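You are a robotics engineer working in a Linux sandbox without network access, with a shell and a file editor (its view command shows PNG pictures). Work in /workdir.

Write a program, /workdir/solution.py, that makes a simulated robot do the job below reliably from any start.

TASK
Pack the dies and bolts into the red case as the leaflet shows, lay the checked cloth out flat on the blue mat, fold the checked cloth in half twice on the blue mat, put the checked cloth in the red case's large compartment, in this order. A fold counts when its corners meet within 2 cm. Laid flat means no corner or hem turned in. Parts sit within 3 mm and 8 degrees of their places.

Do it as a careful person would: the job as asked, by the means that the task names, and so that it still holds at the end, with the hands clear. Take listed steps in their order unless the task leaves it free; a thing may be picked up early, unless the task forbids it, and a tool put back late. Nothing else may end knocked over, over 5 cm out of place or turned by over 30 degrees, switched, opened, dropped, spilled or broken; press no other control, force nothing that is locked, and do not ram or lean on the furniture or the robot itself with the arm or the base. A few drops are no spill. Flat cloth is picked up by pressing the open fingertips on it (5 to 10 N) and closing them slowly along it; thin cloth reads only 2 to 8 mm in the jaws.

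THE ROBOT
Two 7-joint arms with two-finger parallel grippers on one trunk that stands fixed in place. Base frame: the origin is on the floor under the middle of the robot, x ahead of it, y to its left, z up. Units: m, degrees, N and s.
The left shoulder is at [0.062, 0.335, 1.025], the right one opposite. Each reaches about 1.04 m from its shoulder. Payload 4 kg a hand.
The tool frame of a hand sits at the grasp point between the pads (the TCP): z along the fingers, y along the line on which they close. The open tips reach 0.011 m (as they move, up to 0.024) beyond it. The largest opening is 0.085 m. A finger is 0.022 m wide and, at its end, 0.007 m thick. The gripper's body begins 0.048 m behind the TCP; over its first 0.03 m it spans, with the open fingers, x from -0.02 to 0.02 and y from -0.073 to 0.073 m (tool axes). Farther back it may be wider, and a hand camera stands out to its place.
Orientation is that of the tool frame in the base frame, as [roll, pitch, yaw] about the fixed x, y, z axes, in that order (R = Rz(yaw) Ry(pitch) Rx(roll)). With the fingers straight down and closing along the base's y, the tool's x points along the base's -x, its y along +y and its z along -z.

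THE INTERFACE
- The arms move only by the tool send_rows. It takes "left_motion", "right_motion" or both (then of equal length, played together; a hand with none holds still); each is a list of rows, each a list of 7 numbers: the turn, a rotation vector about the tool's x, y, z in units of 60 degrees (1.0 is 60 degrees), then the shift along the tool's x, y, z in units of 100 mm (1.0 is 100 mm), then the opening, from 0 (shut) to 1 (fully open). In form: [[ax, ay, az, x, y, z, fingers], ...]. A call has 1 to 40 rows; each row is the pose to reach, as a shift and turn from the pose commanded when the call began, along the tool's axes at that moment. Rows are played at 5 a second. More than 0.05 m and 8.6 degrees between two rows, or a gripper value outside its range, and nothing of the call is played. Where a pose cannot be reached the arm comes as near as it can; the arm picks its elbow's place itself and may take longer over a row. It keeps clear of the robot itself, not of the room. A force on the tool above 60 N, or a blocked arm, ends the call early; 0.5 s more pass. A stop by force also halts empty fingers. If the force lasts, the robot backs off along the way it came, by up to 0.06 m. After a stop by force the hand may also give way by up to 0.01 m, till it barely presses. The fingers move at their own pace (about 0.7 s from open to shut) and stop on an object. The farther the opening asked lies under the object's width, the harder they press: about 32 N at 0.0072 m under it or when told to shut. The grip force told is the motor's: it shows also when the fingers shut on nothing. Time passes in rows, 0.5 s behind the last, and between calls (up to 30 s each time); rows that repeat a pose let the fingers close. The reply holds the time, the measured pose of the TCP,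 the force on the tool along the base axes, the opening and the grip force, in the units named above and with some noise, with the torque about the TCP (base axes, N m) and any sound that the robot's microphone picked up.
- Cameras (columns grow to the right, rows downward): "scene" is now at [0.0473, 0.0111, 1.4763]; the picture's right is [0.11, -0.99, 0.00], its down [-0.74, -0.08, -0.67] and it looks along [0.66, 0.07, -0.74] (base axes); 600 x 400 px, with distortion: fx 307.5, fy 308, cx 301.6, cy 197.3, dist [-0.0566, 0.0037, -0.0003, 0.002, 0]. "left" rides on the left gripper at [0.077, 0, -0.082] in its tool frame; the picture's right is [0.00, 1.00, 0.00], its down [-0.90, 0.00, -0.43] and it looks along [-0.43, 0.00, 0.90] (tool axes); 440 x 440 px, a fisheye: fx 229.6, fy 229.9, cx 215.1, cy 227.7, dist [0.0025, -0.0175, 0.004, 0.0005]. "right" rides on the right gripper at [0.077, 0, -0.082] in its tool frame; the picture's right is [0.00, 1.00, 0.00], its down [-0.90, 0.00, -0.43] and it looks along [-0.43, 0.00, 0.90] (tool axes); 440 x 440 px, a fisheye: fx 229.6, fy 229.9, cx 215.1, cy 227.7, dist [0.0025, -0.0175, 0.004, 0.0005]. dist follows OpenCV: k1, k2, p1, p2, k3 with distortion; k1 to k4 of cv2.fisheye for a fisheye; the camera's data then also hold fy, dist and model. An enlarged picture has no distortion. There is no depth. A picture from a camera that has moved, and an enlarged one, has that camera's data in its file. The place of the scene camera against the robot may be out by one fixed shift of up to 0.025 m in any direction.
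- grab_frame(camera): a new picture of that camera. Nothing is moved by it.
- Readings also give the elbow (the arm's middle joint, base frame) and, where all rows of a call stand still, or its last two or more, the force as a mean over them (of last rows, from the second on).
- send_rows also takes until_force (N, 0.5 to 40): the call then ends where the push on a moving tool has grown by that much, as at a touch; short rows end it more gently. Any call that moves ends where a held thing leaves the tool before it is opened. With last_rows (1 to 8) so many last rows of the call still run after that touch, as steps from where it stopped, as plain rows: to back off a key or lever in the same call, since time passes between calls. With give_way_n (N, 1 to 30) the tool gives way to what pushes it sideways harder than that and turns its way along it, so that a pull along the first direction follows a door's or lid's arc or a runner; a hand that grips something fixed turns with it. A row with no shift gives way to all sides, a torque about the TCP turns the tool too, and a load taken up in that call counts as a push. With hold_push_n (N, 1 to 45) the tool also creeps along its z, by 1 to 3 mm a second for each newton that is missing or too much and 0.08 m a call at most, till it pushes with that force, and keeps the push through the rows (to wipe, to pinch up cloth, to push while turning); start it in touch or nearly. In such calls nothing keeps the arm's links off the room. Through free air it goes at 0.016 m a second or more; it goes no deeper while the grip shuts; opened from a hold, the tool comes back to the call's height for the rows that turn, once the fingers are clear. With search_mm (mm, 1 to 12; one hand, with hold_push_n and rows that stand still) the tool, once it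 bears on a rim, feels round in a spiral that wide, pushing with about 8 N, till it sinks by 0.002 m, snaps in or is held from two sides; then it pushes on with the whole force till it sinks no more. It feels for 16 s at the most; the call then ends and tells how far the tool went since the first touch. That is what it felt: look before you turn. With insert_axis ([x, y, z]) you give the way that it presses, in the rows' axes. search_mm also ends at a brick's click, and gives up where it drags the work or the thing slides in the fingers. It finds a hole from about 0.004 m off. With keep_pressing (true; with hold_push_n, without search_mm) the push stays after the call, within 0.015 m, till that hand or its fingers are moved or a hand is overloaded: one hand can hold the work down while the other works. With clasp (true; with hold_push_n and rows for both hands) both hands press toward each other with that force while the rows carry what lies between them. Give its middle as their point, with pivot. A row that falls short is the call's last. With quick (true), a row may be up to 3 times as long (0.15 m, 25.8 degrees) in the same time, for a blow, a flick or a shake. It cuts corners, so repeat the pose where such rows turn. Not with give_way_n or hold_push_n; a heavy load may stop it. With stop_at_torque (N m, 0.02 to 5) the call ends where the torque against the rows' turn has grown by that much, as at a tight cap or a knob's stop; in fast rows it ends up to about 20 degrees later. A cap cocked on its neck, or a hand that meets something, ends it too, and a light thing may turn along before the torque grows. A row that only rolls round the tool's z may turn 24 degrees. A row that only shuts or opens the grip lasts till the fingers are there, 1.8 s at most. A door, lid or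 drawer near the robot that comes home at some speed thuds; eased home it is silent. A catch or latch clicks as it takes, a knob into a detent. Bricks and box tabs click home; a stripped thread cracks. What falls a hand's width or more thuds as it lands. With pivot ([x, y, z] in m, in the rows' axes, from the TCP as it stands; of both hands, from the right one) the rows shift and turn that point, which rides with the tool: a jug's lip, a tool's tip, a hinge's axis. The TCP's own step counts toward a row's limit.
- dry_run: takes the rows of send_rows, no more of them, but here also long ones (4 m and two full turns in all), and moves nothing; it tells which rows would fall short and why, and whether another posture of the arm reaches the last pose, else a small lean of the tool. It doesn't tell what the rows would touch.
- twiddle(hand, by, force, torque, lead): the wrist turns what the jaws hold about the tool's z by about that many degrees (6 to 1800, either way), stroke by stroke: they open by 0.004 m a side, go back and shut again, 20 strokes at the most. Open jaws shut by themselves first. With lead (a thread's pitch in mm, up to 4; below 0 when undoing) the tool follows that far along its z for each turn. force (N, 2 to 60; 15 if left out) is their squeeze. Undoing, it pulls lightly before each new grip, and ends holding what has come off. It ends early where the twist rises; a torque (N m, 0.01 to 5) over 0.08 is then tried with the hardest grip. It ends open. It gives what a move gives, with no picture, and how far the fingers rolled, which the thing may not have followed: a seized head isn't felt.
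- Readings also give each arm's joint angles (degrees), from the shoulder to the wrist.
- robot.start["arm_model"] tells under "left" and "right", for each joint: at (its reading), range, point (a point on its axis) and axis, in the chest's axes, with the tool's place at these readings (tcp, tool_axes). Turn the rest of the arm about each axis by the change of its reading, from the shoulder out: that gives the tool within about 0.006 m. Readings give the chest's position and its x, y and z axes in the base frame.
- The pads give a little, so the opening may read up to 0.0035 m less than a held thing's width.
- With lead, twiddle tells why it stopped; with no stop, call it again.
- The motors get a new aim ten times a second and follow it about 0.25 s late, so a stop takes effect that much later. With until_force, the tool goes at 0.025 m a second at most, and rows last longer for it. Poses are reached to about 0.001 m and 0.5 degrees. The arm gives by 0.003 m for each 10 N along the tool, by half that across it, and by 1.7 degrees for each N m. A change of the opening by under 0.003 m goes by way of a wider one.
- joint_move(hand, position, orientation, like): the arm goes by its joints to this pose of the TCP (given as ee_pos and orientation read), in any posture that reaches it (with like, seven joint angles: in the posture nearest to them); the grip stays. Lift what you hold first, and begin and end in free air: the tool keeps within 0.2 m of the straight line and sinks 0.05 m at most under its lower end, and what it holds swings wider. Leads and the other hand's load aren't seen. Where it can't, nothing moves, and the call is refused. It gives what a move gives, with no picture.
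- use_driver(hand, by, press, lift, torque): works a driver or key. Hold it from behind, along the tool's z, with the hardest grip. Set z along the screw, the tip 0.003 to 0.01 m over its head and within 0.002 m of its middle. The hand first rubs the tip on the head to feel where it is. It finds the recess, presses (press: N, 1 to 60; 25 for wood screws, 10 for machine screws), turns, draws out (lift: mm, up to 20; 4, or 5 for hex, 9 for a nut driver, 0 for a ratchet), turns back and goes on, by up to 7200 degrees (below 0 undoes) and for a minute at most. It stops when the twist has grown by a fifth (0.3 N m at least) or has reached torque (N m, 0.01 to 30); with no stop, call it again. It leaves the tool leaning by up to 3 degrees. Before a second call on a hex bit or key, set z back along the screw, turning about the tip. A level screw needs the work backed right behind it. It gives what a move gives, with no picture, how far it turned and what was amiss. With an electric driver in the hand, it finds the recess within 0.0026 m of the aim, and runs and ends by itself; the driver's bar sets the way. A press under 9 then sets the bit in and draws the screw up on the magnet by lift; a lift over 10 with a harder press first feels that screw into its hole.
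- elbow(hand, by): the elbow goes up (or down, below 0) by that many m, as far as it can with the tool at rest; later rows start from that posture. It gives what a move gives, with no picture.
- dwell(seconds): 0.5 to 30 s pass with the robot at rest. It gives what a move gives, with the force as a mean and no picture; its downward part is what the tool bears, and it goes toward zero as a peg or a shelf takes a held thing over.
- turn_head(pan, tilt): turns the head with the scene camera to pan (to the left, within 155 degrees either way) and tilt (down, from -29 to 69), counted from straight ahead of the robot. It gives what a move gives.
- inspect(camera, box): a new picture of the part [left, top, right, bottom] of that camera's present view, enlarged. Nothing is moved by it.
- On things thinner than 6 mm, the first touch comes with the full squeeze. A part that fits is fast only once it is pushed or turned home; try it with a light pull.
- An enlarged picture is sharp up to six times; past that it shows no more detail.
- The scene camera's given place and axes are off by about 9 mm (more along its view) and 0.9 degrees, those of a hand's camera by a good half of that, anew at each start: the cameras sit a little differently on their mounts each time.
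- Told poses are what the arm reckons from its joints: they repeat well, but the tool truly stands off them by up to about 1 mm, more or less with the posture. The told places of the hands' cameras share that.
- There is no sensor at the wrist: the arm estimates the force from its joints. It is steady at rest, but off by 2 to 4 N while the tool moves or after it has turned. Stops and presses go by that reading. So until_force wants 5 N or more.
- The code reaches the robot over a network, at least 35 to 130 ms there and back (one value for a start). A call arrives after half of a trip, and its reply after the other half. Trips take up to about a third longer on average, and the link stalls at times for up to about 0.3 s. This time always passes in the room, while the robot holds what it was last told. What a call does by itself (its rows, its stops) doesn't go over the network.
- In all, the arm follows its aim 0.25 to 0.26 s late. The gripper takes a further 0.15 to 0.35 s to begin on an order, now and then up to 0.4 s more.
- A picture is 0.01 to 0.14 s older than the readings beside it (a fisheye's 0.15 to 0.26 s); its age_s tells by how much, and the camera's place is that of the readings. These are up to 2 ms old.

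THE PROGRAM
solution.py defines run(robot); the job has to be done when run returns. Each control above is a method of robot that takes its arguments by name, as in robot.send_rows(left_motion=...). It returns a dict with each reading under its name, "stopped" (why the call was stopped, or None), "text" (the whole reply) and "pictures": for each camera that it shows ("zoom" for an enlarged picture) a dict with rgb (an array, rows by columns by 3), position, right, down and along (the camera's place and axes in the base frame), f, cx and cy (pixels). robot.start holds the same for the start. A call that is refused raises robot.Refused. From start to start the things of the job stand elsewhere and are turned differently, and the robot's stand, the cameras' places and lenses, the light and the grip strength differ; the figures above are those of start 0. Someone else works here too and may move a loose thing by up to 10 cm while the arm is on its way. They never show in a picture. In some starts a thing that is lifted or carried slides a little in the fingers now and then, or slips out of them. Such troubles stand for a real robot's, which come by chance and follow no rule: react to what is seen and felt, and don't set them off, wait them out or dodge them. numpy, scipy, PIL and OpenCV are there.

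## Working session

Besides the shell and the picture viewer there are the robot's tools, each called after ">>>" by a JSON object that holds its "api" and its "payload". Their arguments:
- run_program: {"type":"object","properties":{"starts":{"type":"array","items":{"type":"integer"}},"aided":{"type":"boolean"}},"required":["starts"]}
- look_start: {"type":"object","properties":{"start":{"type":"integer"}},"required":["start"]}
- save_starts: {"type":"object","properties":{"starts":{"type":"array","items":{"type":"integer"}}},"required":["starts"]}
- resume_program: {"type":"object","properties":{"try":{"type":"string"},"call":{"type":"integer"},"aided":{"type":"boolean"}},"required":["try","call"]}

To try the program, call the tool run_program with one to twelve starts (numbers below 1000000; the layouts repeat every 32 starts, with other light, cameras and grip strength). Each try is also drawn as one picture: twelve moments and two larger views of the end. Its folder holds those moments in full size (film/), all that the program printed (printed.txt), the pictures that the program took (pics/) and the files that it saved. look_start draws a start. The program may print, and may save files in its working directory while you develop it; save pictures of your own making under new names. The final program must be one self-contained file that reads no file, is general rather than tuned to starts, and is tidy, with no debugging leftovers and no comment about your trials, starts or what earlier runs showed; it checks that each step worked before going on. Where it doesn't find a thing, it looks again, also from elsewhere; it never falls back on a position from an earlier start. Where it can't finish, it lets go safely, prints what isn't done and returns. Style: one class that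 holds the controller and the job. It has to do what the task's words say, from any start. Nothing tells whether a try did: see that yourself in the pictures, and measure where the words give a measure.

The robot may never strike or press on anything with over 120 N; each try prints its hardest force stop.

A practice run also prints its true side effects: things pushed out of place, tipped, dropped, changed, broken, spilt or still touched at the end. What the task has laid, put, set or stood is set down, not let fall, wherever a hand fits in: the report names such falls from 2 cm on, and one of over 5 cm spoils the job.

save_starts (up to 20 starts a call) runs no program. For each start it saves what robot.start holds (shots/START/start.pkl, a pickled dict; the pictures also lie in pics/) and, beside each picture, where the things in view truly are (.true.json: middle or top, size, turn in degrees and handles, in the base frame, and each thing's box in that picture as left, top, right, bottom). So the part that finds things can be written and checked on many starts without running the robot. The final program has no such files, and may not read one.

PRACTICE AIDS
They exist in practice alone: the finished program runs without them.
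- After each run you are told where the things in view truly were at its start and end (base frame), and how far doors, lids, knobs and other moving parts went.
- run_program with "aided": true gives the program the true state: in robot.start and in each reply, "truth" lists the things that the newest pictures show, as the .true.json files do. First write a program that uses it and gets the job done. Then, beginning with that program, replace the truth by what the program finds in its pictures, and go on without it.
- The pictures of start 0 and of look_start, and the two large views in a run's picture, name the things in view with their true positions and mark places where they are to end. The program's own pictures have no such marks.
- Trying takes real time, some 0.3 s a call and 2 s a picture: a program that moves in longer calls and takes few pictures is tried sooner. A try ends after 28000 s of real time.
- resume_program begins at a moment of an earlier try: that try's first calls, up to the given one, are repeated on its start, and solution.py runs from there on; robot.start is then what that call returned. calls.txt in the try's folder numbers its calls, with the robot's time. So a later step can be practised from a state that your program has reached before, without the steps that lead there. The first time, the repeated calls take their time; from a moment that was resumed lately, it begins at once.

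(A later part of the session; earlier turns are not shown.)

```bash
cd /workdir; cat src/10_arm.py; cat exp/g4.py; cat exp/x.py
```

```text
class DieSetJob:
    """The controller of the two arms, and the job that they do."""

    def __init__(self, robot):
        self.robot = robot
        self.readings = dict(robot.start)
        self.arm_model = robot.start["arm_model"]
        self.gap = dict.fromkeys(HANDS, OPEN)
        # The table frame (x, y, z, heading) in the base frame, as each arm and the head see it.
        self.frame = {name: np.array([0, 0, USUAL_TABLE_HEIGHT, 0]) for name in (*HANDS, "scene")}
        # How each camera truly sits on its mount: a shift and a turn in the camera's own axes.
        self.mount = {name: np.zeros(6) for name in self.frame}
        self.white_balance = dict.fromkeys(self.frame, 1.0)
        # The told place and axes of each hand's camera in its tool frame.
        self.lens = {}
        self.first_pictures = {name: self.prepare(robot.start["pictures"][name], name)
                               for name in self.frame}
        self.table_ends = [-np.inf, np.inf]
        self.front_edge = -MAT_HALF[0]
        self.near_hand, self.far_hand = HANDS
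        self.rest = {}
        self.resting_arm = {}
        self.case = None
        self.loose = []
        self.mirages = []
        self.lost_at = SEARCH_SPOTS[0]
        self.setbacks = 0
        self.packer = None
        self.packed = []
        self.fixtures = np.zeros((0, 2))
        self.heap = np.zeros((0, 2))
        self.lifted_by = []
        self.chance = np.random.default_rng(0)

    # ------------------------------------------------------------------ readings

    def call(self, control, **arguments):
        reply = getattr(self.robot, control)(**arguments)
        self.readings.update(reply)
        return reply

    def to_table(self, name, point, axes):
        """A base-frame point and axes, as told for an arm or camera, in the table frame."""
        turn = Rotation.from_euler("z", -self.frame[name][3], degrees=True).as_matrix()
        return turn @ (np.asarray(point) - self.frame[name][:3]), turn @ axes

    def joints(self, hand):
        return np.array(self.readings[hand + "_joint angles"], float)

    def is_flipped(self, hand):
        return self.joints(hand)[1::2].min() < 0

    def width(self, hand):
        return self.readings[hand + "_gripper_width"]

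    def shoulder(self, hand):
        point = np.add(self.readings["chest position"], self.arm_model[hand]["point"][1])
        return self.to_table(hand, point, np.eye(3))[0]

    def outward(self, hand, points):
        """The heading from the hand's shoulder to points."""
        return bearing(np.asarray(points)[..., :2] - self.shoulder(hand)[:2])

    def handedness(self, hand):
        """+1 where the arm's first and last joints count to the left, else -1."""
        return np.sign(self.arm_model[hand]["axis"][0][2])

    def pose(self, hand):
        """The hand's measured pose; its heading counts on as the wrist is wound."""
        place = self.to_table(hand, self.readings[hand + "_ee_pos"], np.eye(3))[0]
        roll, pitch, yaw = self.readings[hand + "_orientation"]
        wound = self.outward(hand, place) + 0.5 * self.handedness(hand) * self.joints(hand)[6]
        heading = wound + wrap(yaw - self.frame[hand][3] - wound)
        return np.array([*place, heading, -pitch, wrap(roll - 180), self.gap[hand]])

    def nearest_hand(self, point):
        return min(HANDS, key=lambda hand: length(self.shoulder(hand)[:2] - point[:2]))

    def other(self, hand):
        return HANDS[1 - HANDS.index(hand)]

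    # ------------------------------------------------------------------ the arms' model

    def chain(self, hand, joints):
        """For rows of joint angles: the joints' points and axes, the TCP and the tool's axes."""
        model = self.arm_model[hand]
        shift, turn = self.to_table(hand, self.readings["chest position"], np.eye(3))
        turn = np.tile(turn, (len(joints), 1, 1))
        points, axes = [], []
        for point, axis, angles in zip(np.array(model["point"]), unit(np.array(model["axis"])),
                                       np.radians(joints - model["at"]).T):
            points.append(turn @ point + shift)
            axes.append(turn @ axis)
            turn = turn @ Rotation.from_rotvec(angles[:, None] * axis).as_matrix()
            shift = points[-1] - turn @ point
        return (np.stack(points, 1), np.stack(axes, 1), turn @ model["tcp"] + shift,
                turn @ np.transpose(model["tool_axes"]))

    def follow(self, hand, joints, poses, rounds, swivels=True):
        """Joint angles that reach the poses by the least change, as the arm itself picks them.

        Also tells which of them get there, with some play left in every joint."""
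        goal_axes = tool_axes(poses)
        for _ in range(rounds):
            points, axes, tcp, tool = self.chain(hand, joints)
            twist = Rotation.from_matrix(goal_axes @ tool.transpose(0, 2, 1)).as_rotvec()
            error = np.concatenate([poses[..., :3] - tcp, 0.3 * twist], axis=1)
            effect = np.concatenate([np.cross(axes, tcp[:, None] - points), 0.3 * axes], axis=2)
            effect[:, 2] *= swivels
            square = effect.transpose(0, 2, 1) @ effect + 2e-5 * np.eye(6)
            step = np.degrees(effect @ np.linalg.solve(square, error[..., None]))[..., 0]
            joints = joints + step / np.maximum(1, np.abs(step).max(1, keepdims=True) / 20)
        low, high = np.transpose(self.arm_model[hand]["range"])
        play = np.minimum(joints - low, high - joints).min(1)
        return joints, (length(error) < 0.002) & (play > 6) & (joints[:, 3] > 15)

    def postures(self, hand, poses, swivel=0.0):
        """Elbow-up joint angles for rows of poses, and which poses are within reach."""
        out = self.outward(hand, poses[:, :3] - 0.3 * tool_axes(poses)[:, :, 2])
        sign = self.handedness(hand)
        seeds = np.stack(np.broadcast_arrays(
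            sign * (out + self.frame[hand][3]) + 0.6 * swivel, 35.0, swivel, 80.0, -0.6 * swivel,
            60.0, sign * wrap(poses[:, HEADING] - out)), axis=1)
        return self.follow(hand, seeds, poses, 14, swivels=False)

    def hand_balls(self, poses):
        """The middles of the balls that cover a hand, for rows of poses."""
        x, y, y_by_gap, z, z_by_reach, _ = HAND_BALLS.T
        gap = poses[:, GAP, None]
        local = np.stack(np.broadcast_arrays(x, y + y_by_gap * gap,
                                             z + z_by_reach * tip_reach(gap)), axis=-1)
        return poses[:, None, :3] + local @ tool_axes(poses).transpose(0, 2, 1)

    def arm_balls(self, hand, joints, poses):
        """The middles of the balls that cover the hand, the upper arm and the forearm."""
        points = self.chain(hand, joints)[0]
        upper_arm = np.linspace(points[:, 1], points[:, 3], 5, endpoint=False, axis=1)
        forearm = np.linspace(points[:, 3], points[:, 5], 6, axis=1)
        return np.concatenate([self.hand_balls(poses), upper_arm, forearm], axis=1)

    def room_clearance(self, balls):
        """Room left to walls at the table's ends, to the table, and to the leaflet's stand."""
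        x, y, z = np.moveaxis(balls, -1, 0)
        sides = np.minimum(y - self.table_ends[0], self.table_ends[1] - y)
        behind = MAT_HALF[0] + 0.04 + 0.45 * z - x
        return np.minimum((np.minimum(sides, behind) - ARM_RADII).min(-1),
                          (z - ARM_RADII + 0.012)[..., FINGER_BALLS:].min(-1))

    def arms_clearance(self, balls, others):
        """Room left between two arms, each given by the middles of its balls."""
        radii = ARM_RADII[FINGER_BALLS:]
        gaps = length(balls[..., FINGER_BALLS:, None, :] - others[..., None, FINGER_BALLS:, :])
        return (gaps - radii[:, None] - radii).min((-1, -2))

    def usable(self, hand, poses, margin=0.012):
        """Which of the poses the hand can take with a well-bent arm, clear of the room and of
        the other arm's resting place."""
        joints, reached = self.postures(hand, poses)
        balls = self.arm_balls(hand, joints, poses)
        apart = self.arms_clearance(balls, self.resting_arm[self.other(hand)]) > 0.02
        bent = (joints[:, 1::2] > (8, 30, 18)).all(1) & (joints[:, 5] < 104)
        unwound = (np.abs(joints[:, 4]) < 100) & (np.abs(joints[:, 6]) < 158)
        return reached & bent & unwound & apart & (self.room_clearance(balls) > margin)

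    def sweep(self, hand, joints, path):
        """From each of several postures: the arm's balls along a path, the room left there, and a
        forfeit where it falls short or a joint comes near a point where it could flip."""
        swept, rooms, forfeits = [], [], []
        for pose in path:
            poses = np.tile(pose, (len(joints), 1))
            joints, reached = self.follow(hand, joints, poses, 3)
            swept.append(self.arm_balls(hand, joints, poses))
            elbow = np.abs(swept[-1][:, ELBOW_BALL, Y, None] - self.table_ends).min(1) - ELBOW_ROOM
            rooms.append(np.minimum(self.room_clearance(swept[-1]), elbow).clip(None, AMPLE))
            ease = np.min([joints[:, 1] - 4, 55 - np.abs(joints[:, 2]), joints[:, 5] - 16], axis=0)
            forfeits.append(0.05 * ~reached - 4e-4 * ease.clip(-30, 0))
        return np.array(swept), np.array(rooms), np.max(forfeits, axis=0)

    def rehearse(self, ways):
        """Whether the arms get along their ways safely, how well, and the postures in which they
        best set out: an elbow drifts as its hand moves, so it may have to be swivelled beforehand."""
        paths, swivels = self.paths(ways, 0.045), np.arange(-45.0, 46, 15)
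        starts, swept, safe, merit = [], [], True, 0.0
        for hand, shape in zip(HANDS, ((-1, 1), (1, -1))):
            now, joints = self.pose(hand), self.joints(hand)
            postures, reached = self.postures(hand, np.tile(now, (len(swivels), 1)), swivels)
            starts.append(np.vstack([joints, postures[reached & (hand in ways) & ~self.is_flipped(hand)]]))
            balls, room, forfeit = self.sweep(hand, starts[-1], [now, *paths.get(hand, [])])
            swept.append(balls)
            effort = np.abs(starts[-1] - joints).max(1)
            safe = safe & (room.min(0) > min(room[0, 0], 0) - 0.011).reshape(shape)
            merit = merit + (room.min(0) - forfeit - 2e-5 * effort - 0.002 * (effort > 0)).reshape(shape)
        apart = self.arms_clearance(swept[0][:, :, None], swept[1][:, None]).clip(None, AMPLE)
        safe &= apart.min(0) > min(apart[0, 0, 0], 0) - 0.02
        merit += 2 * apart.min(0) - AMPLE
        best = np.unravel_index(np.argmax(safe + merit), merit.shape)
        postures = {hand: joints[index] for hand, joints, index in zip(HANDS, starts, best) if index}
        return safe[best], merit[best], postures

    # ------------------------------------------------------------------ moving

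    def unwound(self, hand, pose, before):
        """The pose with its heading counted the way that the wrist can get there."""
        pose = np.array(pose, float)
        small_turn = abs(wrap(pose[HEADING] - before[HEADING])) < 20
        middle = before[HEADING] if small_turn else self.outward(hand, pose)
        pose[HEADING] = middle + wrap(pose[HEADING] - middle)
        return pose

    def paths(self, ways, step):
        """Cuts each hand's way (a list of poses) into rows, the hands keeping in step."""
        paths = {hand: [self.pose(hand)] for hand in ways}
        for goals in zip(*ways.values()):
            goals = {hand: self.unwound(hand, goal, paths[hand][-1])
                     for hand, goal in zip(ways, goals)}
            moves = np.abs([goal - paths[hand][-1] for hand, goal in goals.items()])
            turns = np.hypot(moves[:, HEADING] + moves[:, ROLL], moves[:, PITCH])
            count = int(np.ceil(max(length(moves[:, :3]).max() / step, turns.max() / 8, 1) - 1e-6))
            for hand, goal in goals.items():
                rows = np.linspace(paths[hand][-1], goal, count + 1)[1:]
                paths[hand].extend(changed(rows, gap=goal[GAP]))
        return {hand: np.array(path[1:]) for hand, path in paths.items()}

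    def move(self, ways, step=0.045, **options):
        """Moves hands straight from pose to pose; returns why they stopped early, or None."""
        for _ in range(10):
            paths, motions = self.paths(ways, step), {}
            for hand, path in paths.items():
                now, rows = self.pose(hand), path[:40]
                axes = tool_axes(now)
                turns = Rotation.from_matrix(axes.T @ tool_axes(rows)).as_rotvec(degrees=True)
                motions[hand + "_motion"] = np.column_stack([
                    turns / 60, (rows[:, :3] - now[:3]) @ axes / 0.1,
                    np.clip(rows[:, GAP] / OPEN, 0, 1)]).tolist()
                self.gap[hand] = rows[-1, GAP]
            reply = self.call("send_rows", **motions, **options)
            emptied = re.search(r"row (\d+) \((\w+).*left the tool", reply["stopped"] or "")
            short = re.search(r"row (\d+):.*?short by ([\d.]+) m", reply["text"])
            # Whoever carries a thing checks the grip afterwards, and a corner cut on the way does
            # no harm: such moves are seen through.
            if emptied:
                self.lost_at = self.pose(emptied[2])[:2]
            elif reply["stopped"]:
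                return reply["stopped"]
            elif short and (float(short[2]) > 0.015 or int(short[1]) == len(path)):
                return short[0]
            done = int(emptied[1]) - 1 if emptied else int(short[1]) if short else 40
            if done >= len(path):
                return None
            ways = {hand: path[done:] for hand, path in paths.items()}
        return "the arm keeps falling short"

    def swing_to(self, hand, pose, joints):
        """Takes the arm to a pose by its joints, ending in the given posture."""
        frame = self.frame[hand]
        position = at_height(turned(pose[:2], frame[3]), pose[Z]) + frame[:3]
        orientation = wrap(np.array([180 + pose[ROLL], -pose[PITCH], pose[HEADING] + frame[3]]))
        self.call("joint_move", hand=hand, position=position.tolist(),
                  orientation=orientation.tolist(), like=joints.tolist())

    def swivel(self, hand, angle):
        """Swings the elbow round; near the table in small steps, which keep the hand in its place."""
        pose, now = self.pose(hand), self.joints(hand)[2]
        count = int(abs(angle - now) / (20 if pose[Z] < 0.12 or self.has_hold(hand) else 50)) + 1
        for step in np.linspace(now, angle, count + 1)[1:]:
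            with contextlib.suppress(self.robot.Refused):
                self.swing_to(hand, pose, self.postures(hand, pose[None], step)[0][0])

    def unflip(self, hand):
        """Rights an arm that has bent the wrong way: high up, drawn in, and by way of a straight wrist."""
        self.move({hand: [changed(self.pose(hand), z=0.2)]})
        out = self.outward(hand, np.zeros(2))
        station = np.array([*self.shoulder(hand)[:2] + 0.42 * direction(out), 0.25, out, 0, 0, OPEN])
        righted = self.postures(hand, station[None])[0][0]
        straight = np.append(righted[:4], self.joints(hand)[4:] * (1, 0.1, 1))
        _, _, tcp, axes = self.chain(hand, straight[None])
        self.swing_to(hand, poses_from(tcp, Rotation.from_matrix(axes), OPEN)[0], straight)
        self.swing_to(hand, station, righted)

    def go(self, *alternatives, step=0.045):
        """Moves hands along the first of some alternative ways that leaves room, or else the best.

        What is not safe in one go is done by halves, with the elbows set anew in between."""
        rehearsed = []
        for ways in alternatives:
            rehearsed.append((*self.rehearse(ways), ways))
            if rehearsed[-1][1] > 3 * AMPLE - 0.001:
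                break
        safe, _, postures, ways = max(rehearsed, key=lambda result: result[:2])
        if _ < 0 or not safe: self.note("TIGHT", round(_, 3), int(safe))
        if not safe:
            halves = {hand: np.array_split(path, 2) for hand, path in self.paths(ways, step).items()}
            for paths in zip(*halves.values()):
                if len(paths[0]) < 3:
                    raise RuntimeError("there is no room for the arms")
                self.go(dict(zip(halves, paths)), step=step)
            return
        for hand, joints in postures.items():
            self.swivel(hand, joints[2])
        if stopped := self.move(ways, step):
            raise RuntimeError(f"an arm is held up ({stopped})")

    def travel(self, goals, height=0.11):
        """Takes hands to their goals above the things on the table: together, in turn, or by way
        of their resting places."""
        def way(hand, manner):
            now, goal = self.pose(hand), goals[hand]
            up, over = (changed(pose, z=max(pose[Z], height)) for pose in (now, goal))
            between = {"straight": [], "first": [over], "last": [up], "round": [self.rest[hand]]}
            return [up, *between[manner], over, goal, goal, goal]

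        for hand in filter(self.is_flipped, goals):
            self.unflip(hand)
        manners = [("straight",) * 2, ("first", "last"), ("last", "first"), ("round",) * 2]
        self.go(*({hand: way(hand, manner) for hand, manner in zip(goals, both)}
                  for both in manners[:len(goals) ** 2]))

class G(Dev):
    REAL=9999; CAP=9999
    def last(self):
        import glob
        d=pickle.load(open([f for f in sorted(glob.glob(f'/workdir/runs/{FROM[0]}/p*.pkl')) if int(f[-7:-4])<=FROM[1]][-1],'rb'))
        return self.cloth_in(self.prepare(d['pic'],d['pic']['camera']))
    def mark(self,tag,pic=True):
        if pic: self.peek([(-.16,.16,0),(-.16,-.16,0),(.02,.16,.08),(.02,-.16,.08)] if pic is True else pic)
        o=self.own()*1000
        if not hasattr(self,'order'):
            i=np.argsort(-o[:,1]); a=sorted(i[:2],key=lambda k:o[k,2]); b=[k for k in i[2:] if abs(k-a[1])%2][0]
            self.order=[*a,b,6-sum(a)-b]; self.o0=o[a[0]]*(1,1,0)
        self.note('X',tag,*[','.join('%d'%v for v in (o[k]-self.o0).round()) for k in self.order],[round(self.width(h)*1000,1) for h in HANDS if self.gap[h]<.03])
def run(robot):
    s=G.resume(robot,*FROM)
    k=int(open('/workdir/K').read()); open('/workdir/K','w').write(str(k+1))
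    try: go(s,k)
    except Exception: s.note(traceback.format_exc()); print('EXC',traceback.format_exc()[-300:])
    for l in open('log.txt'):
        if '] X' in l: print(l.strip().replace(', ',','))
def scoop(s,hand,pose,ahead,lag,extra,push,rows=5):
    pose=s.hover_over({hand:pose})[hand]; n=np.arange(1,rows+6)
    gaps=np.interp(n,(4,4+rows),(pose[GAP],0)); sh=np.interp(n,(4+lag,4+rows+lag),(0,pose[GAP]/2+extra))
    s.move({hand:[changed(pose,at_height(ahead*a,0),gap=g) for a,g in zip(sh,gaps)]},hold_push_n=push)
    s.move({hand: [changed(s.pose(hand), UP * 0.012)] * 2})
def f2(s,cloth,gap=.052,lag=-1,extra=0,push=14,tilt=2.5,lean=.4,share=.58,rows=5,hem=None,iron=True,sweep=.03,og=.014):
    global SCOOP_GAP; SCOOP_GAP=gap; hem=hem or gap-.01
    s.note('X',gap,lag,extra,push,tilt,lean,share,rows,hem)
    corners = s.four_corners(cloth)
    goal, edge = (1-share) * corners[[0, 3]] + share * corners[[1, 2]]
    ahead = unit(goal - edge)
    shares, heights, leans = np.transpose([(0.22, 0.055, 0), (0.5, 0.08, -12), (0.8, 0.055, -30), (1, 0.012, -36), (1.17, 0.03, -36)])
    points = edge + hem * ahead + np.outer(shares, goal - edge - 2 * hem * ahead)
    hand, way = s.plan_scoop(edge, bearing(ahead), tilt, at_height(points, heights), leans*lean)
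    scoop(s,hand,way[0],ahead,lag,extra,push,rows); s.mark('lift')
    s.go({hand: way[1:-1]}, step=0.025); s.mark('over')
    s.let_go([hand], og, ahead*sweep); s.mark('let')
    if iron: s.iron(corners[1], bearing(ahead) + 35, 4); s.mark('iron')
def dab(s,spot,heading,push,rows,gap=.006):
    poses=s.handiest({h:s.touch_choices(h,spot,(heading,heading+180),0,gap,(0,6,12)) for h in HANDS})
    h,=poses; p=changed(poses[h],UP*.011)
    s.travel({**s.rest,h:p},.05); s.move({h:[p]*rows},hold_push_n=push); s.move({h:[changed(s.pose(h),UP*.05)]})
def stow(s,cloth,gap=.052,lag=-1,extra=0,push=14,tilt=2.5,lean=0,rows=5):
    global SCOOP_GAP; SCOOP_GAP=gap
    asides, heights = np.array((0.2, 0.12, 0.025, -0.02, -0.036))+gap-.052, (0.025, 0.05, 0.05, 0.035, 0.012)
    points = s.in_case(COMPARTMENT + np.outer(asides, (0, 1)), heights)
    hems, crease = s.middle_lines(cloth)[0]
    hand, way = s.plan_scoop(crease, bearing(hems - crease), tilt, points, np.ones(5)*lean)
    scoop(s,hand,way[0],unit(hems-crease),lag,extra,push,rows); s.mark('slift')
    way[:, HEADING] += wrap(s.case[3] - way[0, HEADING], 90); B=[(-.16,-.2,0),(-.16,-.41,0),(.02,-.2,.06),(.02,-.41,.06)]
    s.go({hand: way[1:]}, step=0.025); s.mark('in',B)
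    s.let_go([hand], 0.016, 0.018 * direction(s.case[3] - 90)); s.mark('slet',B)
FROM=('052_start277',84)
def go(s,k):
    cloth=s.last(); s.mark('start',0); c=s.four_corners(cloth)[1]
    f2(s,cloth,**[dict(share=.45,gap=.044),dict(gap=.032,lag=-1.5)][k])
    dab(s,c+(.012,-.024),0,25,16,.008); s.mark('dab')
    cloth=s.look_at_cloth(4); stow(s,cloth,gap=.044)
```

```bash
cd /workdir; cat src/20_vision.py src/90_run.py; grep -n "def is_mat" -A6 src/05_helpers.py; grep -n "def blueness" -A12 src/05_helpers.py
```

```text
    # ------------------------------------------------------------------ cameras

    def prepare(self, picture, camera):
        """A picture just taken, ready for use.  A hand's camera is placed by the hand's own pose."""
        axes = np.column_stack([picture["right"], picture["down"], picture["along"]])
        place = picture["position"]
        if camera in HANDS:
            tcp = np.array(self.readings[camera + "_ee_pos"])
            tool = Rotation.from_euler("xyz", self.readings[camera + "_orientation"], True).as_matrix()
            place = tcp + tool @ self.lens.setdefault(camera, ((place - tcp) @ tool, tool.T @ axes))[0]
        return dict(picture, camera=camera, position=place, axes=axes, edges={},
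                    rgb=np.asarray(picture["rgb"], np.float32))

    def camera_pose(self, picture):
        """Where the camera of a picture truly stood, and its axes (right, down, along)."""
        place, axes = self.to_table(picture["camera"], picture["position"], picture["axes"])
        return self.remount(picture["camera"], place, axes)

    def remount(self, camera, place, axes):
        mount = self.mount[camera]
        return place + axes @ mount[:3], axes @ Rotation.from_rotvec(mount[3:]).as_matrix()

    def project(self, picture, points, camera_pose=None):
        """The pixels (column, row) at which points show in a picture."""
        place, axes = camera_pose or self.camera_pose(picture)
        seen = (points - place) @ axes
        if picture.get("model") == "fisheye":
            off_axis = np.maximum(length(seen[..., :2]), 1e-9)
            angle = np.minimum(np.arctan2(off_axis, seen[..., 2]), 1.5)
            bent = angle * np.polyval([*picture["dist"][::-1], 1], angle ** 2)
            flat = seen[..., :2] * (bent / off_axis)[..., None]
        else:
            flat = seen[..., :2] / np.maximum(seen[..., 2:], 1e-3)
            if "dist" in picture:
                k1, k2, _, _, k3 = picture["dist"]
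                flat = flat * np.polyval([k3, k2, k1, 1], np.minimum(length(flat), 1.6) ** 2)[..., None]
        focus = (picture["f"], picture.get("fy", picture["f"]))
        return flat * focus + (picture["cx"], picture["cy"])

    def colours(self, picture, points):
        return sample(picture["rgb"], self.project(picture, points)) * self.white_balance[picture["camera"]]

    def in_sight(self, picture, points):
        """Which points show in a hand's picture, clear of the fingers."""
        place, axes = self.camera_pose(picture)
        _, down, along = np.moveaxis((points - place) @ axes, -1, 0)
        return np.isfinite(self.colours(picture, points)[..., 0]) & (down < 0.21 * along)

    def photograph(self, camera):
        return self.prepare(self.call("grab_frame", camera=camera)["pictures"][camera], camera)

    def enlarge(self, hand, points):
        """An enlarged picture, from a hand's camera, of the space around the given points."""
        pose, (place, axes) = self.pose(hand), self.lens[hand]
        camera = self.remount(hand, pose[:3] + tool_axes(pose) @ place, tool_axes(pose) @ axes)
        whole = self.first_pictures[hand]
        pixels = self.project(whole, points.reshape(-1, 3), camera)
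        size = np.array(whole["rgb"].shape[1::-1])
        low = np.clip(pixels.min(0), 0, size - 40)
        box = np.concatenate([low, np.clip(pixels.max(0), low + 40, size)]).round().astype(int)
        reply = self.call("inspect", camera=hand, box=box.tolist())
        return self.prepare(reply["pictures"]["zoom"], hand)

    def viewpoint(self, hand, target, radius, distance, turn=0.0, slant=0.0):
        """A pose from which the camera sees a disc on the table past the open fingers.

        It comes as near as the arm allows to the wished turn of the hand from the arm's
        direction, and to the wished slant of the line of sight from the vertical."""
        turns, slants = combinations(np.arange(-120, 121, 15), np.arange(-15, 61, 5)).T
        lens_tilt = np.degrees(np.arcsin(-self.lens[hand][1][0, 2]))
        tilt = lens_tilt + min(11 - np.degrees(np.arctan2(radius, distance)), 0)
        sight = (Rotation.from_euler("z", self.outward(hand, target), degrees=True)
                 * Rotation.from_euler("y", -slants[:, None], degrees=True))
        tool = (sight * Rotation.from_euler("z", turns[:, None], degrees=True)
                * Rotation.from_euler("xy", (180, -tilt), degrees=True))
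        places = at_height(target, 0) + sight.apply(UP) * distance - tool.apply(self.lens[hand][0])
        poses = poses_from(places, tool, OPEN)
        cost = 0.3 * np.abs(turns - turn) + np.abs(slants - slant)
        good = self.usable(hand, poses, 0.03) & (poses[:, Z] > 0.09) & (poses[:, PITCH] < 70)
        if not good.any():
            raise RuntimeError(f"the {hand} hand finds no place to look from")
        return poses[good][np.argmin(cost[good])]

    def support(self, picture, points, tangents, blur):
        """How well the picture's edges bear out a contour, or each of a stack of contours."""
        if blur not in picture["edges"]:
            picture["edges"][blur] = edge_map(picture["rgb"] * self.white_balance[picture["camera"]], blur)
        pixels = self.project(picture, points)
        along = self.project(picture, points + 0.1 * tangents) - pixels
        edges = np.nan_to_num(sample(picture["edges"][blur], pixels))
        fits = (edges * direction(2 * bearing(along))).sum(-1)
        return (fits * length(along)).sum(-1) / length(along).sum(-1)

    def match(self, pictures, contours, pivot, freedoms, blur=1.2, stiffness=0.0):
        """The shift, and the turn about a pivot, that lay contours best on their pictures' edges.

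        Each freedom is a twist that may be taken up to once either way.  Also returns the support."""
        best, spread = np.zeros(len(freedoms)), np.eye(len(freedoms)) * 0.35
        for count in (200 * len(freedoms), *[40 * len(freedoms)] * (2 + len(freedoms))):
            tries = np.vstack([best, self.chance.multivariate_normal(best, spread, count)]).clip(-1, 1)
            shifts, turns = np.split(tries @ freedoms, 2, axis=1)
            turning = Rotation.from_rotvec(-turns).as_matrix()
            scores = np.mean([
                self.support(picture, (points - pivot) @ turning + pivot + shifts[:, None],
                             tangents @ turning, blur)
                for picture, (points, tangents) in zip(pictures, contours)], axis=0)
            order = np.argsort(stiffness * length(tries) - scores)[:len(tries) // 12]
            best = tries[order[0]]
            spread = (tries[order] - best).T @ (tries[order] - best) / len(order) / 2
        return shifts[order[0]], Rotation.from_rotvec(turns[order[0]]), scores[order[0]]

    # ------------------------------------------------------------------ the workplace

    def find_mat(self, pictures):
        """Sets the table frame roughly from the blue patch in the pictures, if it is there."""
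        step = 0.005
        ground = level_grid((0.5, 0), (0.7, 1.0), step)
        for frame in self.frame.values():
            frame[:] = 0, 0, USUAL_TABLE_HEIGHT, 0
        blue = np.any([is_mat(self.colours(p, at_height(ground, 0))) for p in pictures], axis=0)
        patch = largest_patch(cv2.morphologyEx(blue.astype(np.uint8), cv2.MORPH_OPEN, disc(2)))
        if patch.sum() * step ** 2 < 2.4 * MAT_HALF.prod():
            return False
        centre, sides, angle = cv2.minAreaRect(ground[patch].astype(np.float32))
        heading = bearing(centre) + wrap(angle - bearing(centre), 90)
        for frame in self.frame.values():
            frame[:] = *centre, USUAL_TABLE_HEIGHT, heading
        return bool(np.abs(np.array(sides) - MAT_HALF.sum()).max() < 0.07)

    def find_table_ends(self, pictures):
        """Finds where the table top's colour ends to either side: a wall may stand there."""
        step = 0.004
        for index, side in enumerate((-1, 1)):
            strip = level_grid((-0.03, MAT_HALF[1] + 0.33), (0.15, 0.32), step) * (1, side)
            ends = []
            for picture in pictures:
                rgb = self.colours(picture, at_height(strip, 0))
                tint = np.where(rgb.max(-1) > 50, redness(rgb), np.nan)
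                runs = np.lib.stride_tricks.sliding_window_view(tint, 16, axis=1)
                before, after = runs[..., :5], runs[..., -6:].max(-1)
                drops = (before.min(-1) - after > 0.035) & (before.max(-1) < 0.1) & (after < -0.01)
                wide = np.flatnonzero(drops.mean(0) > 0.5)
                if len(wide):
                    ends.append(abs(strip[0, int(wide[wide < wide[0] + 8].mean()) + 7, 1]))
            if ends:
                self.table_ends[index] = side * np.median(ends)

    def find_front_edge(self, pictures):
        """Finds where the table top ends between the mat and the robot."""
        strip = level_grid((-MAT_HALF[0] - 0.046, 0), (0.04, 0.15), 0.002)
        rgb = np.hstack([self.colours(picture, at_height(strip, 0)) for picture in pictures])
        change = np.median(np.nan_to_num(length(rgb[2:] - rgb[:-2])), axis=1)
        self.front_edge = strip[np.argmax(change) + 1, 0, X]

    def mat_edges(self, picture, reach):
        """Points on the mat's edges, the edges' directions, and the pixels where they show."""
        outward = np.repeat(direction(np.arange(4) * 90.0), 40, axis=0)
        along = turned(outward, 90)
        points = (outward + along * np.tile(np.linspace(-0.93, 0.93, 40), 4)[:, None]) * MAT_HALF
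        offsets = np.linspace(-reach, reach, 61)
        lines = at_height(points[:, None] + outward[:, None] * offsets[:, None], MAT_TOP)
        rgb = self.colours(picture, lines)
        blue = np.nan_to_num(rgb[..., 2] - rgb[..., 0])
        inner, outer = np.median(blue[:, :12], axis=1), np.median(blue[:, -12:], axis=1)
        share = (blue - outer[:, None]) / np.maximum(inner - outer, 1)[:, None]
        edge = (np.clip(2 * share - 0.5, 0, 1).sum(1) - 30.5) * (offsets[1] - offsets[0])
        good = (is_mat(rgb[:, :12]).all(1) & ~is_mat(rgb[:, -12:]).any(1)
                & (rgb[:, -12:].min((1, 2)) > 0.7 * rgb[:, 0, 1]))
        pixels = self.project(picture, at_height(points + outward * edge[:, None], MAT_TOP))
        return points[good], along[good], pixels[good]

    def finger_column(self, hand, picture):
        """The column at which the fingertips' middle shows in a picture just taken."""
        axes, tips, half = tool_axes(self.pose(hand)), tips_middle(self.pose(hand)), FINGER_WIDTH / 2
        thick, long = PAD
        pad = np.array([(half, 0, 0), (half, 0, -long), (half, thick, -long), (half, thick, 0),
                        (half, 0, 0), (-half, 0, 0), (-half, 0, -long)]) + (0, OPEN / 2, 0)
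        for reach, blur in ((0.009, 2.5), (0.002, 1.2)):
            contour = along_lines(*(tips + pad * (1, side, 1) @ axes.T for side in (-1, 1)))
            tips = tips + self.match([picture], [contour], tips, twists(np.eye(3) * reach), blur)[0]
        return self.project(picture, tips)[0]

    def calibrate(self, hand, pictures):
        """Fits the table frame and the camera's seat to the mat's edges in the pictures, and to
        the open fingers in the last of them."""
        def misfit(values):
            self.frame[hand], self.mount[hand] = values[:4], values[4:10]
            errors = [values[4:7] / 0.02, values[7:10] / 0.03, values[10:] / 0.5,
                      [(values[Z] - USUAL_TABLE_HEIGHT) / 0.002] * 30]
            if column:
                errors.append([self.project(pictures[-1], tips_middle(self.pose(hand)))[0] - column] * 60)
            for picture, (points, along, pixels) in zip(pictures, edges):
                here = self.project(picture, at_height(points, MAT_TOP))
                ahead = self.project(picture, at_height(points + 0.002 * along, MAT_TOP))
                errors.append(((pixels - here) * turned(unit(ahead - here), 90)).sum(1) + values[10])
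            return np.concatenate(errors)

        mat = self.colours(pictures[-1], at_height(level_grid((0, 0), 0.12, 0.005), 0))
        self.white_balance[hand] = MAT_COLOUR / np.median(mat[is_mat(mat)], axis=0)
        values = np.concatenate([self.frame[hand], self.mount[hand], [0]])
        for reach in (0.04, 0.02, 0.01, 0.008):
            edges = [self.mat_edges(picture, reach) for picture in pictures]
            column = reach < 0.02 and self.finger_column(hand, pictures[-1])
            values = least_squares(misfit, values, loss="soft_l1", f_scale=0.3, x_scale="jac").x
            errors = misfit(values)
        if len(errors) < 150 or np.median(np.abs(errors)) > 0.6:
            raise RuntimeError(f"the {hand} camera's pictures of the mat do not agree")
        return errors

    def off_walls(self, pose):
        """The pose moved so far from the walls that the hand can turn right round."""
        pose = np.array(pose, float)
        pose[Y] = np.clip(pose[Y], self.table_ends[0] + 0.15, self.table_ends[1] - 0.15)
        return pose

    def resting_pose(self, hand):
        """A pose on the hand's own side in which the arm is out of the other one's way."""
        shoulder = self.shoulder(hand)
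        aside = 0.12 * np.sign(shoulder[Y] - self.shoulder(self.other(hand))[Y])
        return self.off_walls([shoulder[X] + 0.32, shoulder[Y] + aside, 0.2, 0, 0, 0, OPEN])

    def find_workplace(self):
        """Finds the mat and the walls, brings the arms into working posture, and calibrates."""
        pictures = list(self.first_pictures.values())
        pan, tilt = self.readings["head pan, tilt"]
        for turn in (25, -25, 60, -60, None):
            if self.find_mat(pictures):
                break
            if turn is None:
                raise RuntimeError("the blue mat is not to be seen")
            self.call("turn_head", pan=pan + turn, tilt=tilt)
            pictures.append(self.photograph("scene"))
        self.find_table_ends(pictures)
        self.near_hand, self.far_hand = sorted(HANDS, key=lambda h: length(self.shoulder(h)[:2]))
        for hand in (self.far_hand, self.near_hand):
            pose = self.pose(hand)
            if self.off_walls(pose)[Y] != pose[Y]:
                self.move({hand: [self.off_walls(pose)]})
            self.rest[hand] = self.resting_pose(hand)
            joints = self.postures(hand, self.rest[hand][None])[0]
            self.resting_arm[hand] = self.arm_balls(hand, joints, self.rest[hand][None])
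            self.swing_to(hand, self.rest[hand], joints[0])
        for hand in (self.far_hand, self.near_hand):
            views = [self.first_pictures[hand]]
            for distance, turn, slant in ((0.27, -75, 0), (0.33, 0, 40), (0.27, 75, 0)):
                self.take_turn(hand, self.viewpoint(hand, np.zeros(2), 0.15, distance, turn, slant))
                views.append(self.photograph(hand))
            self.calibrate(hand, views)
        self.find_table_ends(views)
        self.find_front_edge(views)

    def take_turn(self, hand, goal, height=0.11):
        """Takes one hand to a pose, while the other one makes room."""
        self.travel({**self.rest, hand: goal}, height)

    # ------------------------------------------------------------------ the job

    def retreat(self):
        """Sets down whatever the hands hold, and takes them out of the way."""
        holding = {hand: self.pose(hand) for hand in HANDS if self.has_hold(hand)}
        if holding:
            self.move({hand: [changed(pose, UP * (0.008 - fingertips(pose)[Z]))]
                       for hand, pose in holding.items()}, until_force=8)
            self.let_go(holding, 0.012)
        for hand in [*self.rest] * 2:
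            with contextlib.suppress(RuntimeError, self.robot.Refused):
                self.travel({hand: self.rest[hand]})

    def attempt(self, step):
        """Does a step, starting over after troubles; returns the last one if it never gets through."""
        for _ in range(7):
            try:
                return step()
            except (RuntimeError, self.robot.Refused) as error:
                trouble = error
                self.note("TROUBLE", error)
            self.retreat()
        return trouble

    def work(self):
        steps = {"finding the mat": self.find_workplace,
                 "packing the dies and bolts": self.pack_parts,
                 "spreading, folding and stowing the cloth": self.put_cloth_away}
        for index, step in enumerate(steps.values()):
            if trouble := self.attempt(step):
                print(f"Stopped because {trouble}.  Not done: {'; '.join(list(steps)[index:])}.")
                return
        self.retreat()
        print("The parts are packed, and the cloth lies folded in the case.")


def run(robot):
    DieSetJob(robot).work()
93:def is_mat(rgb):
94-    return (blueness(rgb) > 0.16) & (rgb[..., 2] > 1.1 * rgb[..., 1])
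95-
96-
97-def is_steel(rgb):
98-    return np.abs(blueness(rgb) - 0.05) < 0.09
99-
85:def blueness(rgb):
86-    return (rgb[..., 2] - rgb[..., 0]) / (rgb[..., 2] + rgb[..., 0] + 12)
87-
88-
89-def redness(rgb):
90-    return (rgb[..., 0] - rgb[..., 1]) / (rgb[..., 0] + rgb[..., 1] + 12)
91-
92-
93-def is_mat(rgb):
94-    return (blueness(rgb) > 0.16) & (rgb[..., 2] > 1.1 * rgb[..., 1])
95-
96-
97-def is_steel(rgb):
```

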